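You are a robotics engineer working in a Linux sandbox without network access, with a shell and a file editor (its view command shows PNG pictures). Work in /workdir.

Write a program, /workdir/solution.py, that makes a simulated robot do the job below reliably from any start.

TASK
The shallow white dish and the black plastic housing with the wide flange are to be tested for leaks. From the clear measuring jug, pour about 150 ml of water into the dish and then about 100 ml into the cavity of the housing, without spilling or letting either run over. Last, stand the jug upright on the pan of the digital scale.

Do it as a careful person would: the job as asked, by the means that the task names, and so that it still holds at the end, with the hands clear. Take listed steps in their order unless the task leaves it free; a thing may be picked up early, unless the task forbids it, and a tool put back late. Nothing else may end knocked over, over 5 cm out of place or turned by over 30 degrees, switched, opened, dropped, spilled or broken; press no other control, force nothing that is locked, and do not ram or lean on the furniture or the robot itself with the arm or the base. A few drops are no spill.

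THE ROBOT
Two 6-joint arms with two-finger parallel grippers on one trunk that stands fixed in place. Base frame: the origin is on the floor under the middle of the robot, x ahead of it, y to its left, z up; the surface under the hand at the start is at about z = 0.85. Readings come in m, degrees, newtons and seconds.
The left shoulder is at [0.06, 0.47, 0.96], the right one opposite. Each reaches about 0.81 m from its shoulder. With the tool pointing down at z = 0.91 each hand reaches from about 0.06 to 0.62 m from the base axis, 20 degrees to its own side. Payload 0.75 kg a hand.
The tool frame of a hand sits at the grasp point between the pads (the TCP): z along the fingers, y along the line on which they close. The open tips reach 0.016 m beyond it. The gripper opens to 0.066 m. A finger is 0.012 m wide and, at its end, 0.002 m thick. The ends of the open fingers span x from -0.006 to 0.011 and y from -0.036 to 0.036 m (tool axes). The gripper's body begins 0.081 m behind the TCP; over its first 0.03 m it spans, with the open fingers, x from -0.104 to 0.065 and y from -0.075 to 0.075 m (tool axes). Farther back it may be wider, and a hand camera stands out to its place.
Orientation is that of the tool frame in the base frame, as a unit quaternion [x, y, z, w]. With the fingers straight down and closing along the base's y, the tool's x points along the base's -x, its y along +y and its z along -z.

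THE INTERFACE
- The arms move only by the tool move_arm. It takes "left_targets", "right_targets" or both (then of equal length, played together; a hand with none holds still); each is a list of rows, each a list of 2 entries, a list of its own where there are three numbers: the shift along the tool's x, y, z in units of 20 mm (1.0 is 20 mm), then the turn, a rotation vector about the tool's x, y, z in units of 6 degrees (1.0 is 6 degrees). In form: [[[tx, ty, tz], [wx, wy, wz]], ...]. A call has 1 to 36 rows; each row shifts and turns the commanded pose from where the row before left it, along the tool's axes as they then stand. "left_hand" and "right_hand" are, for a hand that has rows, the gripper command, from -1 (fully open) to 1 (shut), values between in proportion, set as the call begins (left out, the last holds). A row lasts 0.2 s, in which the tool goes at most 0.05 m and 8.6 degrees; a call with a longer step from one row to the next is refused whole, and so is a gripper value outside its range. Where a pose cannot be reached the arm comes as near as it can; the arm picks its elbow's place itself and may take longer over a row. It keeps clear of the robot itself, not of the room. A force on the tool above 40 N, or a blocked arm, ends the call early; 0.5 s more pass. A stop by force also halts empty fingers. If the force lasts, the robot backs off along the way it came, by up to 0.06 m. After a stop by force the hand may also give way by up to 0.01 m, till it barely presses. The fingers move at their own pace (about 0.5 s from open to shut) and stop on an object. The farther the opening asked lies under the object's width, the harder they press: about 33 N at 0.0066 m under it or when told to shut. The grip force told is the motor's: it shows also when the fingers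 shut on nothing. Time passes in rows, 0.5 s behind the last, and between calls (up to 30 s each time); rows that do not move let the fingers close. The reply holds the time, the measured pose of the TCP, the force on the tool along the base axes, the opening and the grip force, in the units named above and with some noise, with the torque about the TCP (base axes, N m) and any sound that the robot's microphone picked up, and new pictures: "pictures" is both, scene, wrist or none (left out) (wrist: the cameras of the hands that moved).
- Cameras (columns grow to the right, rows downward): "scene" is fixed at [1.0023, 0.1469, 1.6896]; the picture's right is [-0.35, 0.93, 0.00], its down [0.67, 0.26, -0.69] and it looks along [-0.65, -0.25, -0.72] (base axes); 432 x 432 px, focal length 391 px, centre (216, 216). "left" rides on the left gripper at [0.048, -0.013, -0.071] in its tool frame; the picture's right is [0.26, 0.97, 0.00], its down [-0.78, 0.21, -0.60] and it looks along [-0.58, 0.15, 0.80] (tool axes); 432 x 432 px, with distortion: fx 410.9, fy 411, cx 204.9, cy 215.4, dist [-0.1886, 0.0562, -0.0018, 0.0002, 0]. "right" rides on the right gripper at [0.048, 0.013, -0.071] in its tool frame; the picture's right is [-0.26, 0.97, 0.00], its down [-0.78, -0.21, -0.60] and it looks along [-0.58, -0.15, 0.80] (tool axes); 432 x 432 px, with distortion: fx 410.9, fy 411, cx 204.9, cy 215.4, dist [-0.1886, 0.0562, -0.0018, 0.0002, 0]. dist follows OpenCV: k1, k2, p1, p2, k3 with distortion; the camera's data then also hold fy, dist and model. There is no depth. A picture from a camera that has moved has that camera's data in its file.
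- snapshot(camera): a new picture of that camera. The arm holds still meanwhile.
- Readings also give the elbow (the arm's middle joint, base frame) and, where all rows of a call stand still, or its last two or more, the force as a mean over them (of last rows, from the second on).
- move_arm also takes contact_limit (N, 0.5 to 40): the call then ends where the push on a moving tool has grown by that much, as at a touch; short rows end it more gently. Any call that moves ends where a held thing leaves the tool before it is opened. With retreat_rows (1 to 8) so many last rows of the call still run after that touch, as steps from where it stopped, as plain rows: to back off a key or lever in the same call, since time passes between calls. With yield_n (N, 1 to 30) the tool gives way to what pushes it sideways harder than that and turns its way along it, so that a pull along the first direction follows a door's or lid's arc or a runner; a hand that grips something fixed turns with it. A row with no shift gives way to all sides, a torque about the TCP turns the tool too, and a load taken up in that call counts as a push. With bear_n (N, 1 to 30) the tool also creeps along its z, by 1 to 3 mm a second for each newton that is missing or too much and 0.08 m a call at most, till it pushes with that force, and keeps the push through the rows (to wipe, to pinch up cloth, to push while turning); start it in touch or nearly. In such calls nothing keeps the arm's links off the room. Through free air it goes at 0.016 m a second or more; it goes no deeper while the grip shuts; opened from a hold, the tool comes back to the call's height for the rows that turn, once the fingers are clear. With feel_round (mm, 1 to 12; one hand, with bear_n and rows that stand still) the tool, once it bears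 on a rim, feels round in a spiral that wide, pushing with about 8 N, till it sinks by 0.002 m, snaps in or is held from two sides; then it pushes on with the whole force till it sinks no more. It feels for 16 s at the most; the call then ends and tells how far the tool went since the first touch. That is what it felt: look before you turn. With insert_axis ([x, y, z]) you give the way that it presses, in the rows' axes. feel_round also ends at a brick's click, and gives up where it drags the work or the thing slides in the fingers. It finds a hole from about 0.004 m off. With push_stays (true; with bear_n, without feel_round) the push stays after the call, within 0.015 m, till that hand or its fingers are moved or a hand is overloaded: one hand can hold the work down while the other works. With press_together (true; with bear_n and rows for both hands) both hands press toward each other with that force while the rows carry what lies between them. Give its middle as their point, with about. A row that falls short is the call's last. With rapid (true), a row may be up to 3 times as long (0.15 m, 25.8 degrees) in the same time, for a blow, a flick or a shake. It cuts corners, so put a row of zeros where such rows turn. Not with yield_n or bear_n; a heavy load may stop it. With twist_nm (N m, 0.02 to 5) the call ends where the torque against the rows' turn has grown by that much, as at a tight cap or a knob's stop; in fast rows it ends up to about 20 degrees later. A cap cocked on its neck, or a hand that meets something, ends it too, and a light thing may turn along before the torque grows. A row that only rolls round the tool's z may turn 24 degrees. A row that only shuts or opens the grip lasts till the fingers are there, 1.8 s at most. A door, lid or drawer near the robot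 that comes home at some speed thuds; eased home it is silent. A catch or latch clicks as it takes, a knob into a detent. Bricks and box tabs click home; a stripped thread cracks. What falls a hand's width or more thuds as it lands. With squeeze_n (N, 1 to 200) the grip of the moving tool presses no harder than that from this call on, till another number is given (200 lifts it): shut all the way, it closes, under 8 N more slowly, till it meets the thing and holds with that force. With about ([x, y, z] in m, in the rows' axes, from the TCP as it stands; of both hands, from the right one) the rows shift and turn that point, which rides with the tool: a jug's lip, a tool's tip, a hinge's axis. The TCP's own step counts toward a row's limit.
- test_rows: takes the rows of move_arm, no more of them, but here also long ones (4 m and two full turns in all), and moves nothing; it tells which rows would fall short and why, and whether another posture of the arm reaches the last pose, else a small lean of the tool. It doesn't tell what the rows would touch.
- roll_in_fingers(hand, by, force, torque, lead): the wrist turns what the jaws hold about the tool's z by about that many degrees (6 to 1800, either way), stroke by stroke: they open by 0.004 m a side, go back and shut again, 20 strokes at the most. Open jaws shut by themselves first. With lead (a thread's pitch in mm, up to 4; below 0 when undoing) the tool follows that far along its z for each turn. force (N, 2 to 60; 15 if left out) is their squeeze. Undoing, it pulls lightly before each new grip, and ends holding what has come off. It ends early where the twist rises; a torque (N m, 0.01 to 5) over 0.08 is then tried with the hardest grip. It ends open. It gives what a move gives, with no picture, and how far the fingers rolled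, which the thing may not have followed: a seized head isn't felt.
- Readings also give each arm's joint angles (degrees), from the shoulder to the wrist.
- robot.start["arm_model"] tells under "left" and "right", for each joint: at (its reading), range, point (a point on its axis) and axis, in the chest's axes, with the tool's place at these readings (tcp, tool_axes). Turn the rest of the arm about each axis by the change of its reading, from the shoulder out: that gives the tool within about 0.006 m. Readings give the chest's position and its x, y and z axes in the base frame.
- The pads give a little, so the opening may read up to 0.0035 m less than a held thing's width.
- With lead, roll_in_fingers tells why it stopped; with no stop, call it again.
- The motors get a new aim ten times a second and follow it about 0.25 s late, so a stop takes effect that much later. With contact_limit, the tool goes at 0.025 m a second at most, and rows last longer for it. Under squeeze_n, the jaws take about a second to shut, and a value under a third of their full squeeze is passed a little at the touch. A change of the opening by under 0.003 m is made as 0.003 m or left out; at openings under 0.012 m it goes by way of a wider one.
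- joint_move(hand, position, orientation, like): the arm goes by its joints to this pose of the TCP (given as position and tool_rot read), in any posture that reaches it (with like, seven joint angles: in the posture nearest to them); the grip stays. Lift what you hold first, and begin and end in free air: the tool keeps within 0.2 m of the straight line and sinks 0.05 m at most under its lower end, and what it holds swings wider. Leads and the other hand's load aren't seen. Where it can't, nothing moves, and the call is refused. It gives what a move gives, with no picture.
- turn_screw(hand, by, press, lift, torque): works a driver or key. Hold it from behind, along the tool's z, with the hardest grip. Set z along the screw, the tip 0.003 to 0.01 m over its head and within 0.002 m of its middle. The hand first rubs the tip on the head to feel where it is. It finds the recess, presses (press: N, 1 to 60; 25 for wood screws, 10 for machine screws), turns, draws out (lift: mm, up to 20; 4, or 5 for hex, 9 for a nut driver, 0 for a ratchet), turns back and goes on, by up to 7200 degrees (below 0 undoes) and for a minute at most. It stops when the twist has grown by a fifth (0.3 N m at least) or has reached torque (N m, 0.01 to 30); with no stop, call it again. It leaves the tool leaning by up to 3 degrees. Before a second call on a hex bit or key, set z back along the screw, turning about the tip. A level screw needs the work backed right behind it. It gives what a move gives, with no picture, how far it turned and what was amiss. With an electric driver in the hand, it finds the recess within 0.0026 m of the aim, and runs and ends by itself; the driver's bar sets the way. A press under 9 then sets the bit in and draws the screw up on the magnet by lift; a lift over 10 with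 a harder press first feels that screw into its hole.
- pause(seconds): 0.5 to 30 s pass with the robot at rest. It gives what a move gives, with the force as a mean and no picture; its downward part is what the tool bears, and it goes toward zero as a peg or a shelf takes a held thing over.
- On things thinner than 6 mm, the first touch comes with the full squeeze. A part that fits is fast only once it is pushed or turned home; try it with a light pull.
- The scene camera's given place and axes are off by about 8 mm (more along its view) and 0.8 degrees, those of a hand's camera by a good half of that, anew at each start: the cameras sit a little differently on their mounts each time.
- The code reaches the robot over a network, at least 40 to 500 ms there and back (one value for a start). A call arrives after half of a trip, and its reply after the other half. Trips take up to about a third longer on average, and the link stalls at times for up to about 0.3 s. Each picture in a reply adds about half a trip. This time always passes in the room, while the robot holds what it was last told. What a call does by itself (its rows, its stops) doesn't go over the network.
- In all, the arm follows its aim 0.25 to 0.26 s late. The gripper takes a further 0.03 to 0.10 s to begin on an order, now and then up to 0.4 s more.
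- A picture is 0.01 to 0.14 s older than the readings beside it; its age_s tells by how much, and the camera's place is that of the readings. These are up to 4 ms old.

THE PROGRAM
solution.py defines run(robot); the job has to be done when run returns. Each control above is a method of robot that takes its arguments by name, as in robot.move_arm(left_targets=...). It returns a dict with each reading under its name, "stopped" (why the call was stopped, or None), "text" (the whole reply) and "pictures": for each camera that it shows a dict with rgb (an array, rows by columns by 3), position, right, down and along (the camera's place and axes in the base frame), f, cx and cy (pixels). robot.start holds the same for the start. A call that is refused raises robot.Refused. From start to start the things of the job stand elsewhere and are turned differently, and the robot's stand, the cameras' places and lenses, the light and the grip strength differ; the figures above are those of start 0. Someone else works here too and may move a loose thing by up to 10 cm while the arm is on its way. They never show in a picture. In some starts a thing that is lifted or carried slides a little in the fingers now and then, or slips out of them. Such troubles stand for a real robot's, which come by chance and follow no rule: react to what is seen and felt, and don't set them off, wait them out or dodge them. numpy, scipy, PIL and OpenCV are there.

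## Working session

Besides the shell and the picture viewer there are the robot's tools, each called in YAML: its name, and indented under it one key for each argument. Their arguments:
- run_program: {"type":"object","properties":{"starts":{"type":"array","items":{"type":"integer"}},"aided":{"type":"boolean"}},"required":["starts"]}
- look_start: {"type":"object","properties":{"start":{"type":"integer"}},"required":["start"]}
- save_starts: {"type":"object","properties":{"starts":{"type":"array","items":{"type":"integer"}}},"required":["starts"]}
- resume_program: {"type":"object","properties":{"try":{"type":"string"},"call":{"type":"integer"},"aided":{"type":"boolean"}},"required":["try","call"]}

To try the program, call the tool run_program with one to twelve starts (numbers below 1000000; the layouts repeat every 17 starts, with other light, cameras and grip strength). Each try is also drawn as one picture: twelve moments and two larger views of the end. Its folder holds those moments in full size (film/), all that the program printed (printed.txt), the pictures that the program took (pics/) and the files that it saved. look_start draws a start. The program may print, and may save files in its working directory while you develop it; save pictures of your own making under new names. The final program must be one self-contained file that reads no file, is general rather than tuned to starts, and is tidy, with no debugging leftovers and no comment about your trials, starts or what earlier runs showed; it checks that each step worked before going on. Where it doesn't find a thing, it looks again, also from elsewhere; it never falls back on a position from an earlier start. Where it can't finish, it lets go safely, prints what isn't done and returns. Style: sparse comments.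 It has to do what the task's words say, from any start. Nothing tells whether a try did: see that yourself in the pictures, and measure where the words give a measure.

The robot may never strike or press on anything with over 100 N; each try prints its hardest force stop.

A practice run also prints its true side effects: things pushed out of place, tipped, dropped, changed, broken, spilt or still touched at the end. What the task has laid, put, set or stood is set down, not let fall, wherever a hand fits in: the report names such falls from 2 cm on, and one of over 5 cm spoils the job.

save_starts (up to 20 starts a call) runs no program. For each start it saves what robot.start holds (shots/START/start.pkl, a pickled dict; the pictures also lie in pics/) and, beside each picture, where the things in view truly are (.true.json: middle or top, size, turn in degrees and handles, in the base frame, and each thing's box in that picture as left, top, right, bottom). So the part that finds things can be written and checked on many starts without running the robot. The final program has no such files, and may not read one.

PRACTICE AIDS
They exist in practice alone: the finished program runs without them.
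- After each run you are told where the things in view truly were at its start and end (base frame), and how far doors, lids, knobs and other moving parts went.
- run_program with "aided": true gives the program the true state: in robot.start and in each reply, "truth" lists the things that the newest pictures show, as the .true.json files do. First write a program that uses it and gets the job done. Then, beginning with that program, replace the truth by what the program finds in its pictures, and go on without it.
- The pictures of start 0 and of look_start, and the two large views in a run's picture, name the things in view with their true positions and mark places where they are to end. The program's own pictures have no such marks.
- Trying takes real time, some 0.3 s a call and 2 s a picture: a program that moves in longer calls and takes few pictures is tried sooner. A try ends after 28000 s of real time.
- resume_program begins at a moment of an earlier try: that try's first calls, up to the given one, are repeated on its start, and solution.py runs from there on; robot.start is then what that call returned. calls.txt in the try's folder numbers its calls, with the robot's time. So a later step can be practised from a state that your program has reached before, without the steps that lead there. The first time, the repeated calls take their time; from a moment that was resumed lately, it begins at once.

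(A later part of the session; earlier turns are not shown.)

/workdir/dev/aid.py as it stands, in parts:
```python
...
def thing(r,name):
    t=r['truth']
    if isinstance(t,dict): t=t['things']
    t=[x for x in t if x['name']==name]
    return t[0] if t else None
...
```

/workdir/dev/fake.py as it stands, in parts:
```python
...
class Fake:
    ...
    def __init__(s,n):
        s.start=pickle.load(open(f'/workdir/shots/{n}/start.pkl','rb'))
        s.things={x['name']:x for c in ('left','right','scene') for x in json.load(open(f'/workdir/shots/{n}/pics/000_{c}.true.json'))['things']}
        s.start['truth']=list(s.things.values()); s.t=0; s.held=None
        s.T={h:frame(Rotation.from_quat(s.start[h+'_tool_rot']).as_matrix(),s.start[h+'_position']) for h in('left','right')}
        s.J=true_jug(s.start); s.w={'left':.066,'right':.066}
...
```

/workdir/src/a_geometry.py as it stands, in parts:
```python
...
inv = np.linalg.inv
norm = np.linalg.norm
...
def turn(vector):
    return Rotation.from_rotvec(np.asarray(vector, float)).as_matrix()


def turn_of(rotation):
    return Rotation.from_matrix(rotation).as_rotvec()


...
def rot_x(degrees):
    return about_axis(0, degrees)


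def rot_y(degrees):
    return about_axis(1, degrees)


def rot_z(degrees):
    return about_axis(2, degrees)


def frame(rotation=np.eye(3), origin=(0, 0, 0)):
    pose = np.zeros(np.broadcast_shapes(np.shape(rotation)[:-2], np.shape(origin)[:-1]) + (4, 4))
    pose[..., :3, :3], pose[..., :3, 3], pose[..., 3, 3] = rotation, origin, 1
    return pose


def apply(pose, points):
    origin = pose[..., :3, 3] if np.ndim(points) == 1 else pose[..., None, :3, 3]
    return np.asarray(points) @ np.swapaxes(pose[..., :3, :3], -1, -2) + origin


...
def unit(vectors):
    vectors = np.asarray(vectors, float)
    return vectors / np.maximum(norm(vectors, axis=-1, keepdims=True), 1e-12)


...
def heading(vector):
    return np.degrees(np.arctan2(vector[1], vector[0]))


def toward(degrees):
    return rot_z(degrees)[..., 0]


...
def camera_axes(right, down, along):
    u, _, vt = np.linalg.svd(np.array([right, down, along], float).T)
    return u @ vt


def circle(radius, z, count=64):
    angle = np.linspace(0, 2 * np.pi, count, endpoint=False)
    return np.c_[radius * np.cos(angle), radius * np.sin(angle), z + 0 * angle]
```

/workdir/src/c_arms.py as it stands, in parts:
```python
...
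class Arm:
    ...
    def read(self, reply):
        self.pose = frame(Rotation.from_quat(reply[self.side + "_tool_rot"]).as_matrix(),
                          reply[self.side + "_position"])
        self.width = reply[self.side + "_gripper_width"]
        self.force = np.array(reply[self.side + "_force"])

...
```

View /tmp/a.png

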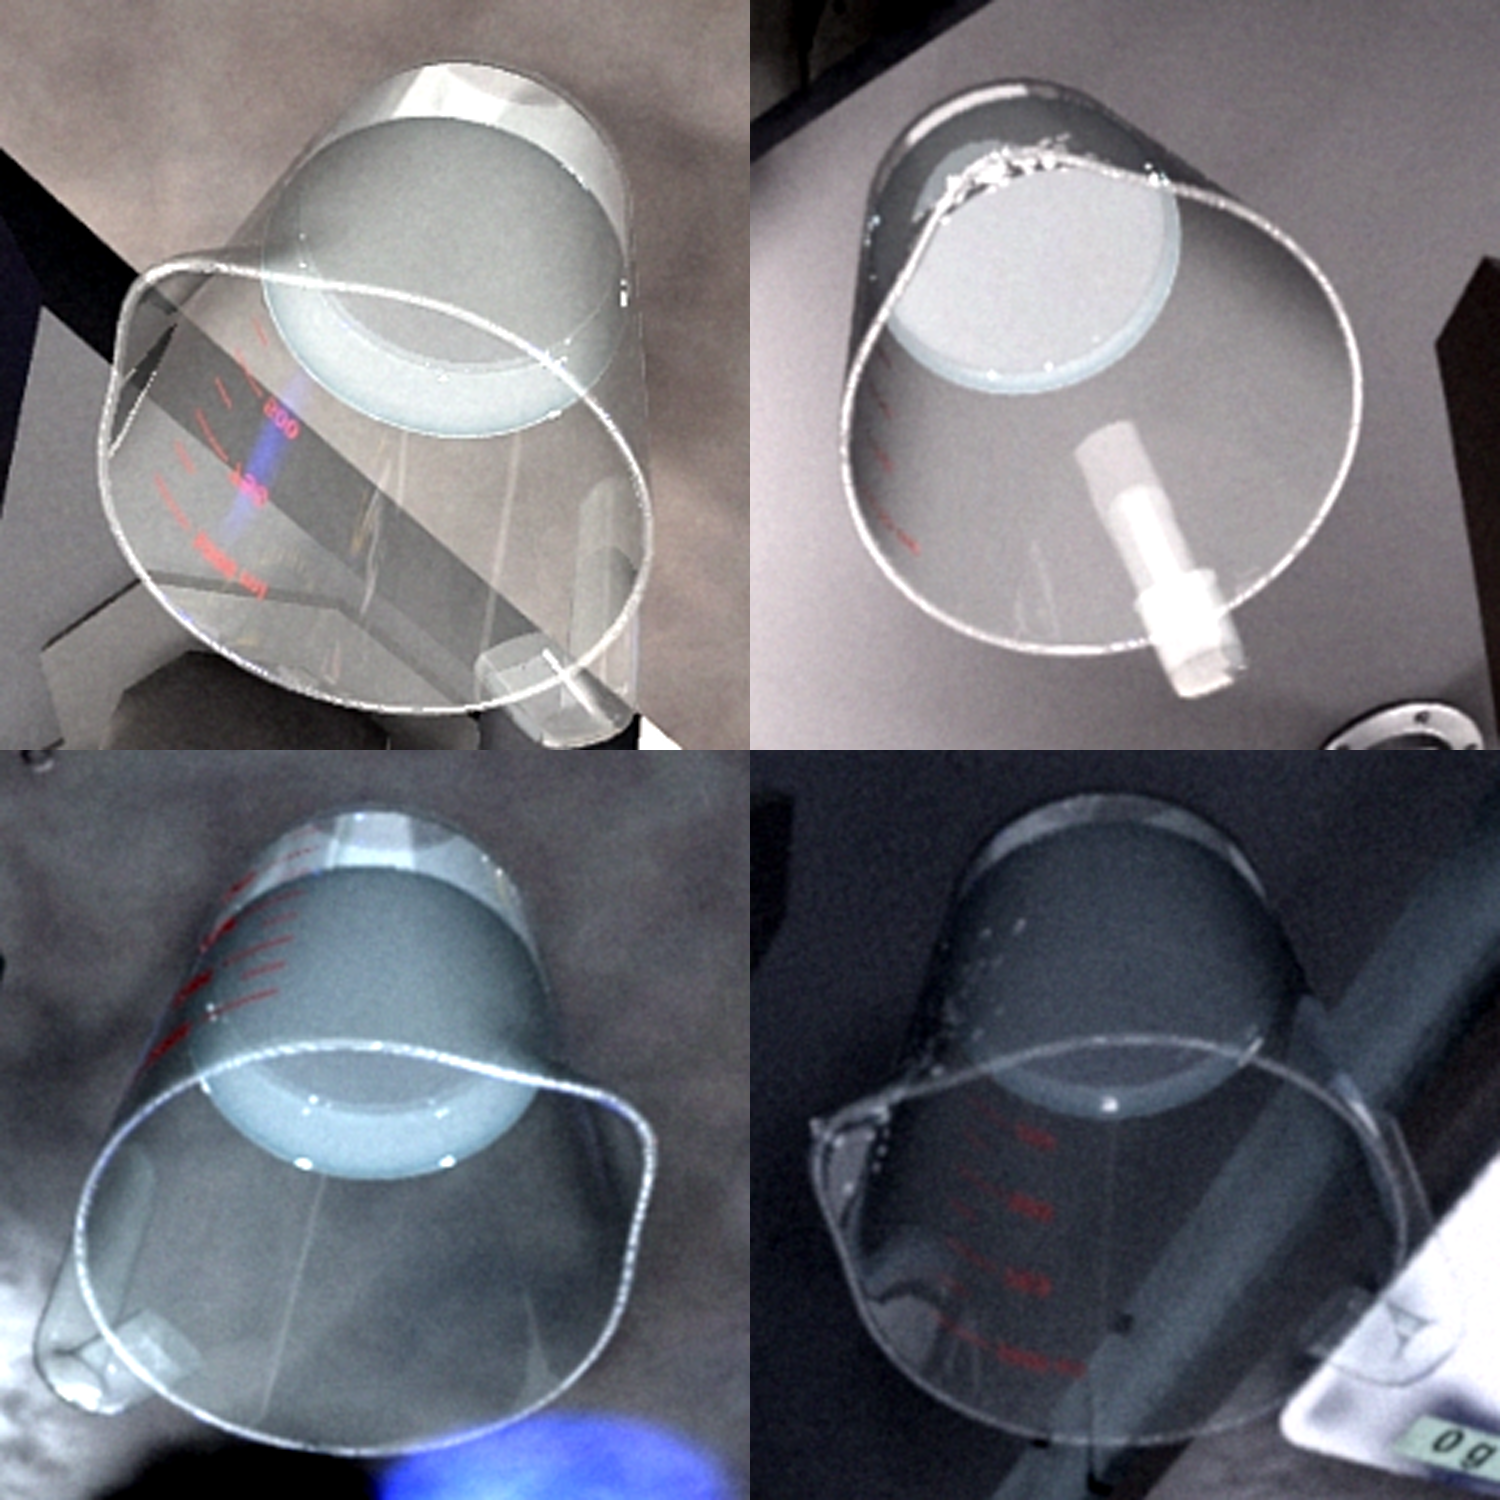

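```bash
cd /workdir; cat > src/b_vision.py <<'E'
# ---------------------------------------------------------------- pictures

RIDGE, BRIGHT, DARK, EDGE = range(4)
DIRECTIONS = 16

# Where a hand's open fingers stand in its own picture.
FINGERS = {
    "right": [[(0, 215), (70, 165), (95, 215), (60, 432), (0, 432)],
              [(335, 105), (432, 120), (432, 370), (335, 165)]],
    "left": [[(0, 120), (85, 98), (85, 160), (0, 340)],
             [(345, 160), (432, 222), (432, 432), (360, 432), (320, 205)]],
}


class View:
    """A picture with its camera model. The pose is the one that the robot reads."""

    def __init__(self, picture, camera, shrink=1):
        self.camera = camera
        self.pose = frame(camera_axes(picture["right"], picture["down"], picture["along"]),
                          picture["position"])
        self.focal = np.array([picture["f"], picture.get("fy", picture["f"])]) / shrink
        self.centre = np.array([picture["cx"], picture["cy"]]) / shrink - 0.5
        self.dist = np.asarray(picture.get("dist", np.zeros(5)), float)
        gray = np.asarray(picture["rgb"], np.float32).mean(2)
        gray = cv2.resize(gray, None, fx=1 / shrink, fy=1 / shrink, interpolation=cv2.INTER_AREA)
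        self.gray = np.log(gray + 0.25 * np.median(gray) + 3)
        self.free = np.zeros(gray.shape, np.uint8)
        self.free[3:-3, 3:-3] = 1
        for outline in FINGERS.get(camera, []):
            cv2.fillPoly(self.free, [np.array(outline, np.int32) // shrink], 0)
        self._strips, self._maps = {}, {}

    def project(self, points):
        depth = np.maximum(points[..., 2], 1e-3)
        x, y = points[..., 0] / depth, points[..., 1] / depth
        r2 = np.minimum(x * x + y * y, 1.5)
        k1, k2, p1, p2, k3 = self.dist
        gain = 1 + r2 * (k1 + r2 * (k2 + r2 * k3))
        return np.stack([x * gain + 2 * p1 * x * y + p2 * (r2 + 2 * x * x),
                         y * gain + p1 * (r2 + 2 * y * y) + 2 * p2 * x * y], -1) * self.focal + self.centre

    def pixels(self, uv):
        """Rows, columns and whether the scene can be seen there."""
        height, width = self.free.shape
        col = np.clip(np.rint(uv[..., 0]), 0, width - 1).astype(int)
        row = np.clip(np.rint(uv[..., 1]), 0, height - 1).astype(int)
        return row, col, self.free[row, col] > 0

    def outline(self, points, tangents):
        """Picture points, tangents and outward normals of a loop given in camera axes."""
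        uv = self.project(points)
        along = unit(self.project(points + 1e-4 * tangents) - uv)
        return uv, along, np.stack([-along[..., 1], along[..., 0]], -1)

    def strip(self, direction, offset):
        """Brightness averaged along a short line that lies offset pixels out in that direction."""
        if direction >= DIRECTIONS // 2:
            direction, offset = direction - DIRECTIONS // 2, -offset
        if (direction, offset) not in self._strips:
            y, x = np.mgrid[-6:7, -6:7].astype(np.float32)
            c, s = toward(360 * direction / DIRECTIONS)[:2]
            kernel = np.exp(-0.5 * ((c * x + s * y - offset) / 0.9) ** 2 - 0.5 * ((c * y - s * x) / 2.8) ** 2)
            self._strips[direction, offset] = cv2.filter2D(self.gray, -1, kernel / kernel.sum())
        return self._strips[direction, offset]

    def evidence(self, kind, contrast, slack):
        """For each direction, how much each pixel looks like a contour of that kind."""
        if (kind, contrast, slack) not in self._maps:
            if kind == RIDGE:
                maps = [self.strip(d, 0) - np.maximum(self.strip(d, -3), self.strip(d, 3)) for d in range(DIRECTIONS)]
            else:
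                maps = [polarised(self.strip(d, -1.5) - self.strip(d, 1.5), kind) for d in range(DIRECTIONS)]
            maps = np.maximum(maps, 0)
            maps = np.maximum(maps - np.roll(maps, DIRECTIONS // 4, 0), 0) * (maps >= 0.75 * maps.max(0))
            maps = maps / (maps + contrast)
            disc = cv2.getStructuringElement(cv2.MORPH_ELLIPSE, (2 * slack + 1,) * 2)
            maps = np.array([cv2.dilate(m, disc) for m in maps])
            self._maps[kind, contrast, slack] = maps - cv2.blur(maps.mean(0), (21, 21))
        return self._maps[kind, contrast, slack]


def polarised(step, kind):
    return {BRIGHT: step, DARK: -step, EDGE: np.abs(step)}[kind]


class Contour:
    """The shown part of a loop that runs anticlockwise round what is bright or dark."""

    def __init__(self, loop, kind, contrast, shown=slice(None)):
        self.points = loop[shown]
        self.tangents = unit(np.roll(loop, -1, 0) - np.roll(loop, 1, 0))[shown]
        self.kind, self.contrast = kind, contrast


def scan(view, contours, poses, slack=3):
    """Score the contours at many poses (base frame) at once."""
    poses = (inv(view.pose) @ poses).astype(np.float32)
    total, seen, whole = 0, 0, 0
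    for contour in contours:
        uv, _, normal = view.outline(apply(poses, contour.points),
                                     contour.tangents @ np.swapaxes(poses[..., :3, :3], -1, -2))
        direction = np.rint(np.arctan2(normal[..., 1], normal[..., 0]) * DIRECTIONS / (2 * np.pi))
        row, col, visible = view.pixels(uv)
        value = view.evidence(contour.kind, contour.contrast, slack)[direction.astype(int) % DIRECTIONS, row, col]
        total, seen, whole = total + (value * visible).sum(-1), seen + visible.sum(-1), whole + len(contour.points)
    return 2 * total / (seen + whole)


def match(view, contour, pose, reach):
    """The nearest fitting edge along each point's normal: place, normal, trust, visibility, offset."""
    uv, along, normal = view.outline(apply(pose, contour.points), contour.tangents @ pose[:3, :3].T)
    offsets = np.arange(-reach - 6, reach + 6.01, 0.5)
    grid = (uv[:, None, None] + offsets[None, :, None, None] * normal[:, None, None]
            + np.arange(-2.5, 2.6, 1.25)[None, None, :, None] * along[:, None, None])
    profile = map_coordinates(view.gray, [grid[..., 1], grid[..., 0]], order=1, mode="nearest").mean(2)
    if contour.kind == RIDGE:
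        profile = gaussian_filter1d(profile, 1.8, axis=1)
        contrast = profile - np.maximum(np.roll(profile, 7, 1), np.roll(profile, -7, 1))
        sharp = 2 * profile - np.roll(profile, 4, 1) - np.roll(profile, -4, 1)
    else:
        sharp = contrast = polarised(-5 * gaussian_filter1d(profile, 1.8, axis=1, order=1), contour.kind)
    peak = (sharp >= np.roll(sharp, 1, 1)) & (sharp > np.roll(sharp, -1, 1)) & (np.abs(offsets) <= reach)
    strength = np.maximum(contrast, 0) * peak
    strength = strength / (strength + contour.contrast)
    best = np.argmax(strength * np.exp(-0.4 * (offsets / reach) ** 2), 1).clip(1, len(offsets) - 2)
    index = np.arange(len(uv))
    before, at, after = (sharp[index, best + k] for k in (-1, 0, 1))
    offset = offsets[best] + np.clip(0.25 * (after - before) / np.maximum(2 * at - before - after, 1e-9), -0.25, 0.25)
    visible = view.pixels(uv)[2]
    trust = np.clip((strength[index, best] - 0.2) / 0.3, 0, 1) * visible
    return uv + offset[:, None] * normal, normal, trust, visible, offset


@dataclass
class Sighting:
    """A fitted thing. Its pose is in the base frame as the camera's own arm reads it."""
    view: View
    pose: np.ndarray
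    shape: np.ndarray
    support: np.ndarray
    seen: np.ndarray


def refine(view, model, pose, prior, tilt_sd, shift_sd=0.05, yaw_sd=30.0, shape=(), shape_sd=(),
           reaches=(6, 4, 3, 2, 1.5), tolerance=1.1):
    """Fit the pose and the shape numbers of model(eye, *shape) to the picture's edges."""
    to_camera = inv(view.pose)
    shape = first = np.array(shape, float)
    sd = np.r_[np.radians([tilt_sd, tilt_sd, yaw_sd]), [shift_sd] * 3, shape_sd]

    def moved(step):
        return frame(turn(step[:3]) @ pose[:3, :3], pose[:3, 3] + step[3:6]), shape + step[6:]

    for reach in reaches:
        eye = apply(inv(pose), view.pose[:3, 3])
        contours = model(eye, *shape)
        found = [match(view, contour, to_camera @ pose, reach) for contour in contours]
        targets, normals, weights = (np.concatenate([f[k] for f in found]) for k in range(3))

        def misfit(step):
            at, numbers = moved(step)
            points = np.vstack([c.points for c in (model(eye, *numbers) if step[6:].any() else contours)])
            return np.sum((view.project(apply(to_camera @ at, points)) - targets) * normals, 1)

        step = np.zeros(len(sd))
        error = misfit(step)
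        slopes = np.array([(misfit(1e-5 * axis) - error) / 1e-5 for axis in np.eye(len(sd))]).T
        strain = np.r_[turn_of(pose[:3, :3] @ prior[:3, :3].T), pose[:3, 3] - prior[:3, 3], shape - first]
        for softness in (1.0, 0.6, 0.4, 0.3, 0.3):
            robust = weights / (1 + ((error + slopes @ step) / (softness * reach + 0.3)) ** 2) ** 2
            information = slopes.T @ (robust[:, None] * slopes) + np.diag(sd ** -2.0)
            step = -np.linalg.solve(information, slopes.T @ (robust * error) + strain / sd ** 2)
        pose, shape = moved(step)
    support, seen = [], []
    for contour in model(apply(inv(pose), view.pose[:3, 3]), *shape):
        _, _, trust, visible, offset = match(view, contour, to_camera @ pose, tolerance + 1.5)
        support.append(trust @ (np.abs(offset) < tolerance) / max(visible.sum(), 1))
        seen.append(visible.sum() / max(len(visible), 1))
    return Sighting(view, pose, shape, np.array(support), np.array(seen))


def grid(*axes):
    return np.stack(np.meshgrid(*axes, indexing="ij"), -1).reshape(-1, len(axes))


def around(half, step):
    count = int(np.ceil(half / step - 1e-9))
    return step * np.arange(-count, count + 1)


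def peaks(scores, places, count, apart):
    """Indices of the best scores that lie apart from each other."""
    scores, chosen = scores.copy(), []
    while len(chosen) < count and np.isfinite(scores.max()):
        chosen.append(np.argmax(scores))
        scores[norm(places - places[chosen[-1]], axis=1) < apart] = -np.inf
    return chosen
E
cat > src/b2_things.py <<'E'
# ---------------------------------------------------------------- things

RIM, LIP = np.array([0, 0, 0.144]), np.array([-0.071, 0, 0.144])
FLOOR, FLOOR_RADIUS, TAPER = 0.003, 0.0487, 0.068
RING = circle(1.0, 0.0, 72)
SPOUT = 0.0116 * np.exp(-(np.arccos(-RING[:, 0]) / 0.3) ** 2)
RIM_LINE = RING * (0.059 + SPOUT)[:, None] + RIM


def facing(eye):
    return RING[:, :2] @ unit(eye[:2])


def rim_contours(eye):
    return [Contour(RIM_LINE, RIDGE, 0.025)]


def water_contours(eye, level, slope_x=0.0, slope_y=0.0):
    z = level + (FLOOR_RADIUS + TAPER * (level - FLOOR)) * (RING[:, :2] @ [slope_x, slope_y])
    edge = RING * (FLOOR_RADIUS + TAPER * (z - FLOOR))[:, None] + np.outer(z, [0, 0, 1])
    return [Contour(edge, BRIGHT, 0.025, facing(eye) < -0.3), Contour(edge, DARK, 0.025, facing(eye) > 0.5)]


def floor_contours(eye):
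    edge = RING * FLOOR_RADIUS + [0, 0, FLOOR]
    return [Contour(edge, DARK, 0.02, facing(eye) < -0.55), Contour(edge, BRIGHT, 0.025, facing(eye) > 0.4)]


def jug_contours(eye, *water):
    return rim_contours(eye) + floor_contours(eye) + water_contours(eye, *water)


def volume_at(level):
    """Millilitres in the jug with the water that high on its axis."""
    radius = FLOOR_RADIUS + TAPER * (level - FLOOR)
    return 1e6 * np.pi * (radius ** 3 - FLOOR_RADIUS ** 3) / (3 * TAPER)


def find_rims(view, centre, half, count):
    """Upright rims near a place, best first."""
    step = 0.011 * norm(centre - view.pose[:3, 3])
    heights = [0] if view.camera == "scene" else around(0.028, 0.014)
    places = centre + grid(around(half[0], step), around(half[1], step), heights)
    ring = [Contour(circle(0.059, RIM[2], 24), RIDGE, 0.025)]
    found = []
    for index in peaks(scan(view, ring, frame(origin=places)), places[:, :2], count, 0.02):
        near = grid(around(step, step / 2), around(step, step / 2), around(0.007, 0.007), np.arange(0, 360, 12))
        poses = frame(rot_z(near[:, 3]), places[index] + near[:, :3])
        pose = poses[np.argmax(scan(view, [Contour(RIM_LINE[::2], RIDGE, 0.025)], poses))]
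        found.append(refine(view, rim_contours, pose, pose, tilt_sd=0.5 if view.camera == "scene" else 2.5,
                            shift_sd=0.008 if view.camera == "scene" else 0.03))
    return sorted(found, key=lambda rim: -rim.support[0] * rim.seen[0] ** 0.5)


def fit_water(rim, slope_sd):
    """From a fitted rim, the whole jug with its level and the slope of the water in it."""
    view, eye = rim.view, apply(inv(rim.pose), rim.view.pose[:3, 3])
    leans = grid(around(3, 0.5), around(3, 0.5))
    poses = rim.pose @ frame(rot_x(leans[:, 0]) @ rot_y(leans[:, 1]), RIM) @ frame(origin=-RIM)
    levels = np.arange(FLOOR + 0.002, 0.085, 0.0015)
    floor = scan(view, floor_contours(eye), poses, 1) - 0.005 * np.sum(leans ** 2, 1)
    water = np.array([scan(view, water_contours(eye, level), poses, 1) for level in levels])
    cells = grid(levels / 0.0015, around(3, 0.5) * 2, around(3, 0.5) * 2)
    fits = []
    for index in peaks((water + floor).ravel(), cells, 3, 2.5):
        level, lean = divmod(index, len(poses))
        fits.append(refine(view, jug_contours, poses[lean], rim.pose, 3.0, shape=(levels[level], 0, 0),
                           shape_sd=(0.01, slope_sd, slope_sd), reaches=(4, 3, 2, 2, 1.5, 1.5)))
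    return max(fits, key=lambda fit: fit.support.sum())
E
cat > dev/lib.py <<'E'
import sys,glob,json,time,pickle
sys.path.insert(0,'/workdir/dev')
for f in ('a_geometry','b_vision','b2_things'): exec(compile(open(f'/workdir/src/{f}.py').read(),f,'exec'))
np.set_printoptions(precision=4,suppress=True,linewidth=200)
def load(path):
    j=json.load(open(path+'.json')); j['rgb']=cv2.imread(path+'.png')[...,::-1]; return j
def vw(path,shrink=1):
    p=load(path); v=View(p,path.split('_')[-1],shrink); v.rgb=p['rgb']; return v
def draw(v,S,model,k=2,crop=None,label=''):
    im=v.rgb[...,::-1].astype(np.float32); lo,hi=np.percentile(im,[1,92]); im=np.clip((im-lo)/(hi-lo)*220+15,0,255).astype(np.uint8)
    im=cv2.resize(im,None,fx=k,fy=k,interpolation=cv2.INTER_CUBIC); kk=k*432/v.gray.shape[0]
    if S is not None:
        U=[]
        for C in model(apply(inv(S.pose),v.pose[:3,3]),*S.shape):
            uv,_,tr,vis,off=match(v,C,inv(v.pose)@S.pose,2.5); P=v.project(apply(inv(v.pose)@S.pose,C.points)); U.append(P)
            for p,t,o in zip(P,tr,off):
                if np.abs(p).max()<2000: cv2.circle(im,tuple(int(round(((c+.5)*kk-.5)*16)) for c in p),14,(0,255,0) if t>0.3 and abs(o)<1.1 else (0,0,255),-1,cv2.LINE_AA,4)
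        if crop:
            U=np.vstack(U); c=((U.min(0)+U.max(0))/2*kk).astype(int).clip(crop//2,im.shape[0]-crop//2); im=im[c[1]-crop//2:c[1]+crop//2,c[0]-crop//2:c[0]+crop//2].copy()
    elif crop: im=cv2.resize(im,(crop,crop))
    cv2.putText(im,label,(4,16),0,0.55,(0,255,255),1,cv2.LINE_AA); return im
def tile(ims,cols,out='/tmp/a.png'):
    ims=list(ims)
    while len(ims)%cols: ims.append(np.zeros_like(ims[0]))
    cv2.imwrite(out,np.vstack([np.hstack(ims[i:i+cols]) for i in range(0,len(ims),cols)]))
E
cat > /tmp/j.py <<'E'
exec(open('/workdir/dev/lib.py').read())
R='/workdir/runs/'
C=[('007_start13/pics/004_right',(0.333,-0.325,.85)),('007_start13/pics/051_left',(0.11,0,.833)),('007_start5/pics/003_right',(0.362,-0.303,.85)),('007_start5/pics/048_left',(0.10,0,.833)),('007_start9/pics/004_right',(0.372,-0.294,.85)),
('003_start9/pics/002_right',(0.372,-0.294,.85)),('003_start9/pics/007_right',(0.372,-0.294,.85)),('003_start9/pics/009_right',(0.372,-0.294,.85)),('007_start13/pics/094_left',(0.323,-0.02,.868)),('007_start5/pics/091_left',(0.325,-0.03,.868)),('002_start0/pics/007_right',(0.468,-0.373,.85)),('002_start0/pics/012_right',(0.468,-0.373,.85))]
ims=[]
for f,c in C:
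    v=vw(R+f); t=time.time(); r=find_rims(v,np.array(c),(0.08,0.08),3); t1=time.time(); S=fit_water(r[0],0.002); 
    print(f,'rim',[round(x.support[0],2) for x in r],(S.pose[:3,3]-c).round(3),'tilt',np.degrees(S.pose[:2,2]).round(1),np.degrees(r[0].pose[:2,2]).round(1),'yaw %.0f'%heading(S.pose[:3,0]),'h %.2f V %.0f'%(S.shape[0]*1000,volume_at(S.shape[0])),S.support.round(2),'%.1f %.1f'%(t1-t,time.time()-t1))
    ims.append(draw(v,S,jug_contours,1.7,440,f))
tile(ims,4)
E
python3 /tmp/j.py
```

```text
007_start13/pics/004_right rim [np.float64(0.99), np.float64(0.5), np.float64(0.42)] [0.002 0.008 0.007] tilt [ 0.8 -2.3] [ 0.8 -2.3] yaw -98 h 46.74 V 346 [1.   0.08 0.85 1.   0.96] 0.2 0.3
007_start13/pics/051_left rim [np.float64(0.89), np.float64(0.68), np.float64(0.38)] [-0.001  0.008 -0.007] tilt [-0.7 -2. ] [-0.7 -1.9] yaw 174 h 21.05 V 138 [0.9  0.04 0.71 1.   0.75] 0.2 0.3
007_start5/pics/003_right rim [np.float64(0.96), np.float64(0.57), np.float64(0.48)] [-0.012 -0.021  0.003] tilt [-0.2  2.1] [-0.1  2.1] yaw -85 h 46.12 V 341 [0.95 0.14 0.93 1.   0.96] 0.2 0.2
007_start5/pics/048_left rim [np.float64(0.54), np.float64(0.4), np.float64(0.35)] [-0.043 -0.     0.001] tilt [6.8 0.4] [6.4 0.1] yaw -29 h 24.35 V 164 [0.54 0.14 1.   0.97 0.96] 0.2 0.2
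007_start9/pics/004_right rim [np.float64(0.93), np.float64(0.46), np.float64(0.45)] [-0.001  0.039  0.001] tilt [ 0.1 -4.2] [ 0.1 -4.1] yaw 8 h 44.29 V 326 [0.91 0.05 0.85 1.   0.96] 0.2 0.2
003_start9/pics/002_right rim [np.float64(0.98), np.float64(0.47), np.float64(0.2)] [-0.002  0.034 -0.008] tilt [ 1.3 -5.1] [ 1.6 -4.8] yaw 7 h 43.09 V 316 [0.96 0.35 0.44 1.   0.8 ] 0.2 0.2
003_start9/pics/007_right rim [np.float64(0.25), np.float64(0.25), np.float64(0.2)] [0.033 0.054 0.003] tilt [ 1.5 -0.3] [-1.5  0.5] yaw -11 h 23.50 V 157 [0.09 0.13 0.69 0.44 0.  ] 0.2 0.2
003_start9/pics/009_right rim [np.float64(0.45), np.float64(0.41), np.float64(0.35)] [ 0.003  0.054 -0.001] tilt [-0.5 -0.7] [ 0.3 -2.4] yaw 133 h 32.80 V 231 [0.38 0.91 0.33 0.86 0.29] 0.2 0.2
007_start13/pics/094_left rim [np.float64(0.73), np.float64(0.38), np.float64(0.31)] [ 0.019  0.007 -0.003] tilt [-1.6 -3.1] [-1.6 -2.1] yaw 41 h 22.58 V 150 [0.66 0.23 0.73 0.23 0.83] 0.2 0.2
007_start5/pics/091_left rim [np.float64(0.46), np.float64(0.34), np.float64(0.31)] [-0.031 -0.012  0.011] tilt [ 3.6 -1.2] [2.5 1.6] yaw 65 h 12.22 V 70 [0.46 0.14 0.52 0.63 0.75] 0.2 0.2
002_start0/pics/007_right rim [np.float64(1.0), np.float64(0.53), np.float64(0.26)] [-0.005 -0.013 -0.003] tilt [0.3 0.3] [0.6 0.2] yaw 14 h 45.76 V 338 [1.   0.04 0.65 1.   1.  ] 0.2 0.2
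002_start0/pics/012_right rim [np.float64(0.95), np.float64(0.47), np.float64(0.41)] [-0.004 -0.011 -0.003] tilt [0.8 0.2] [0.8 0. ] yaw 14 h 46.60 V 345 [0.94 0.15 0.88 1.   0.92] 0.2 0.2
```

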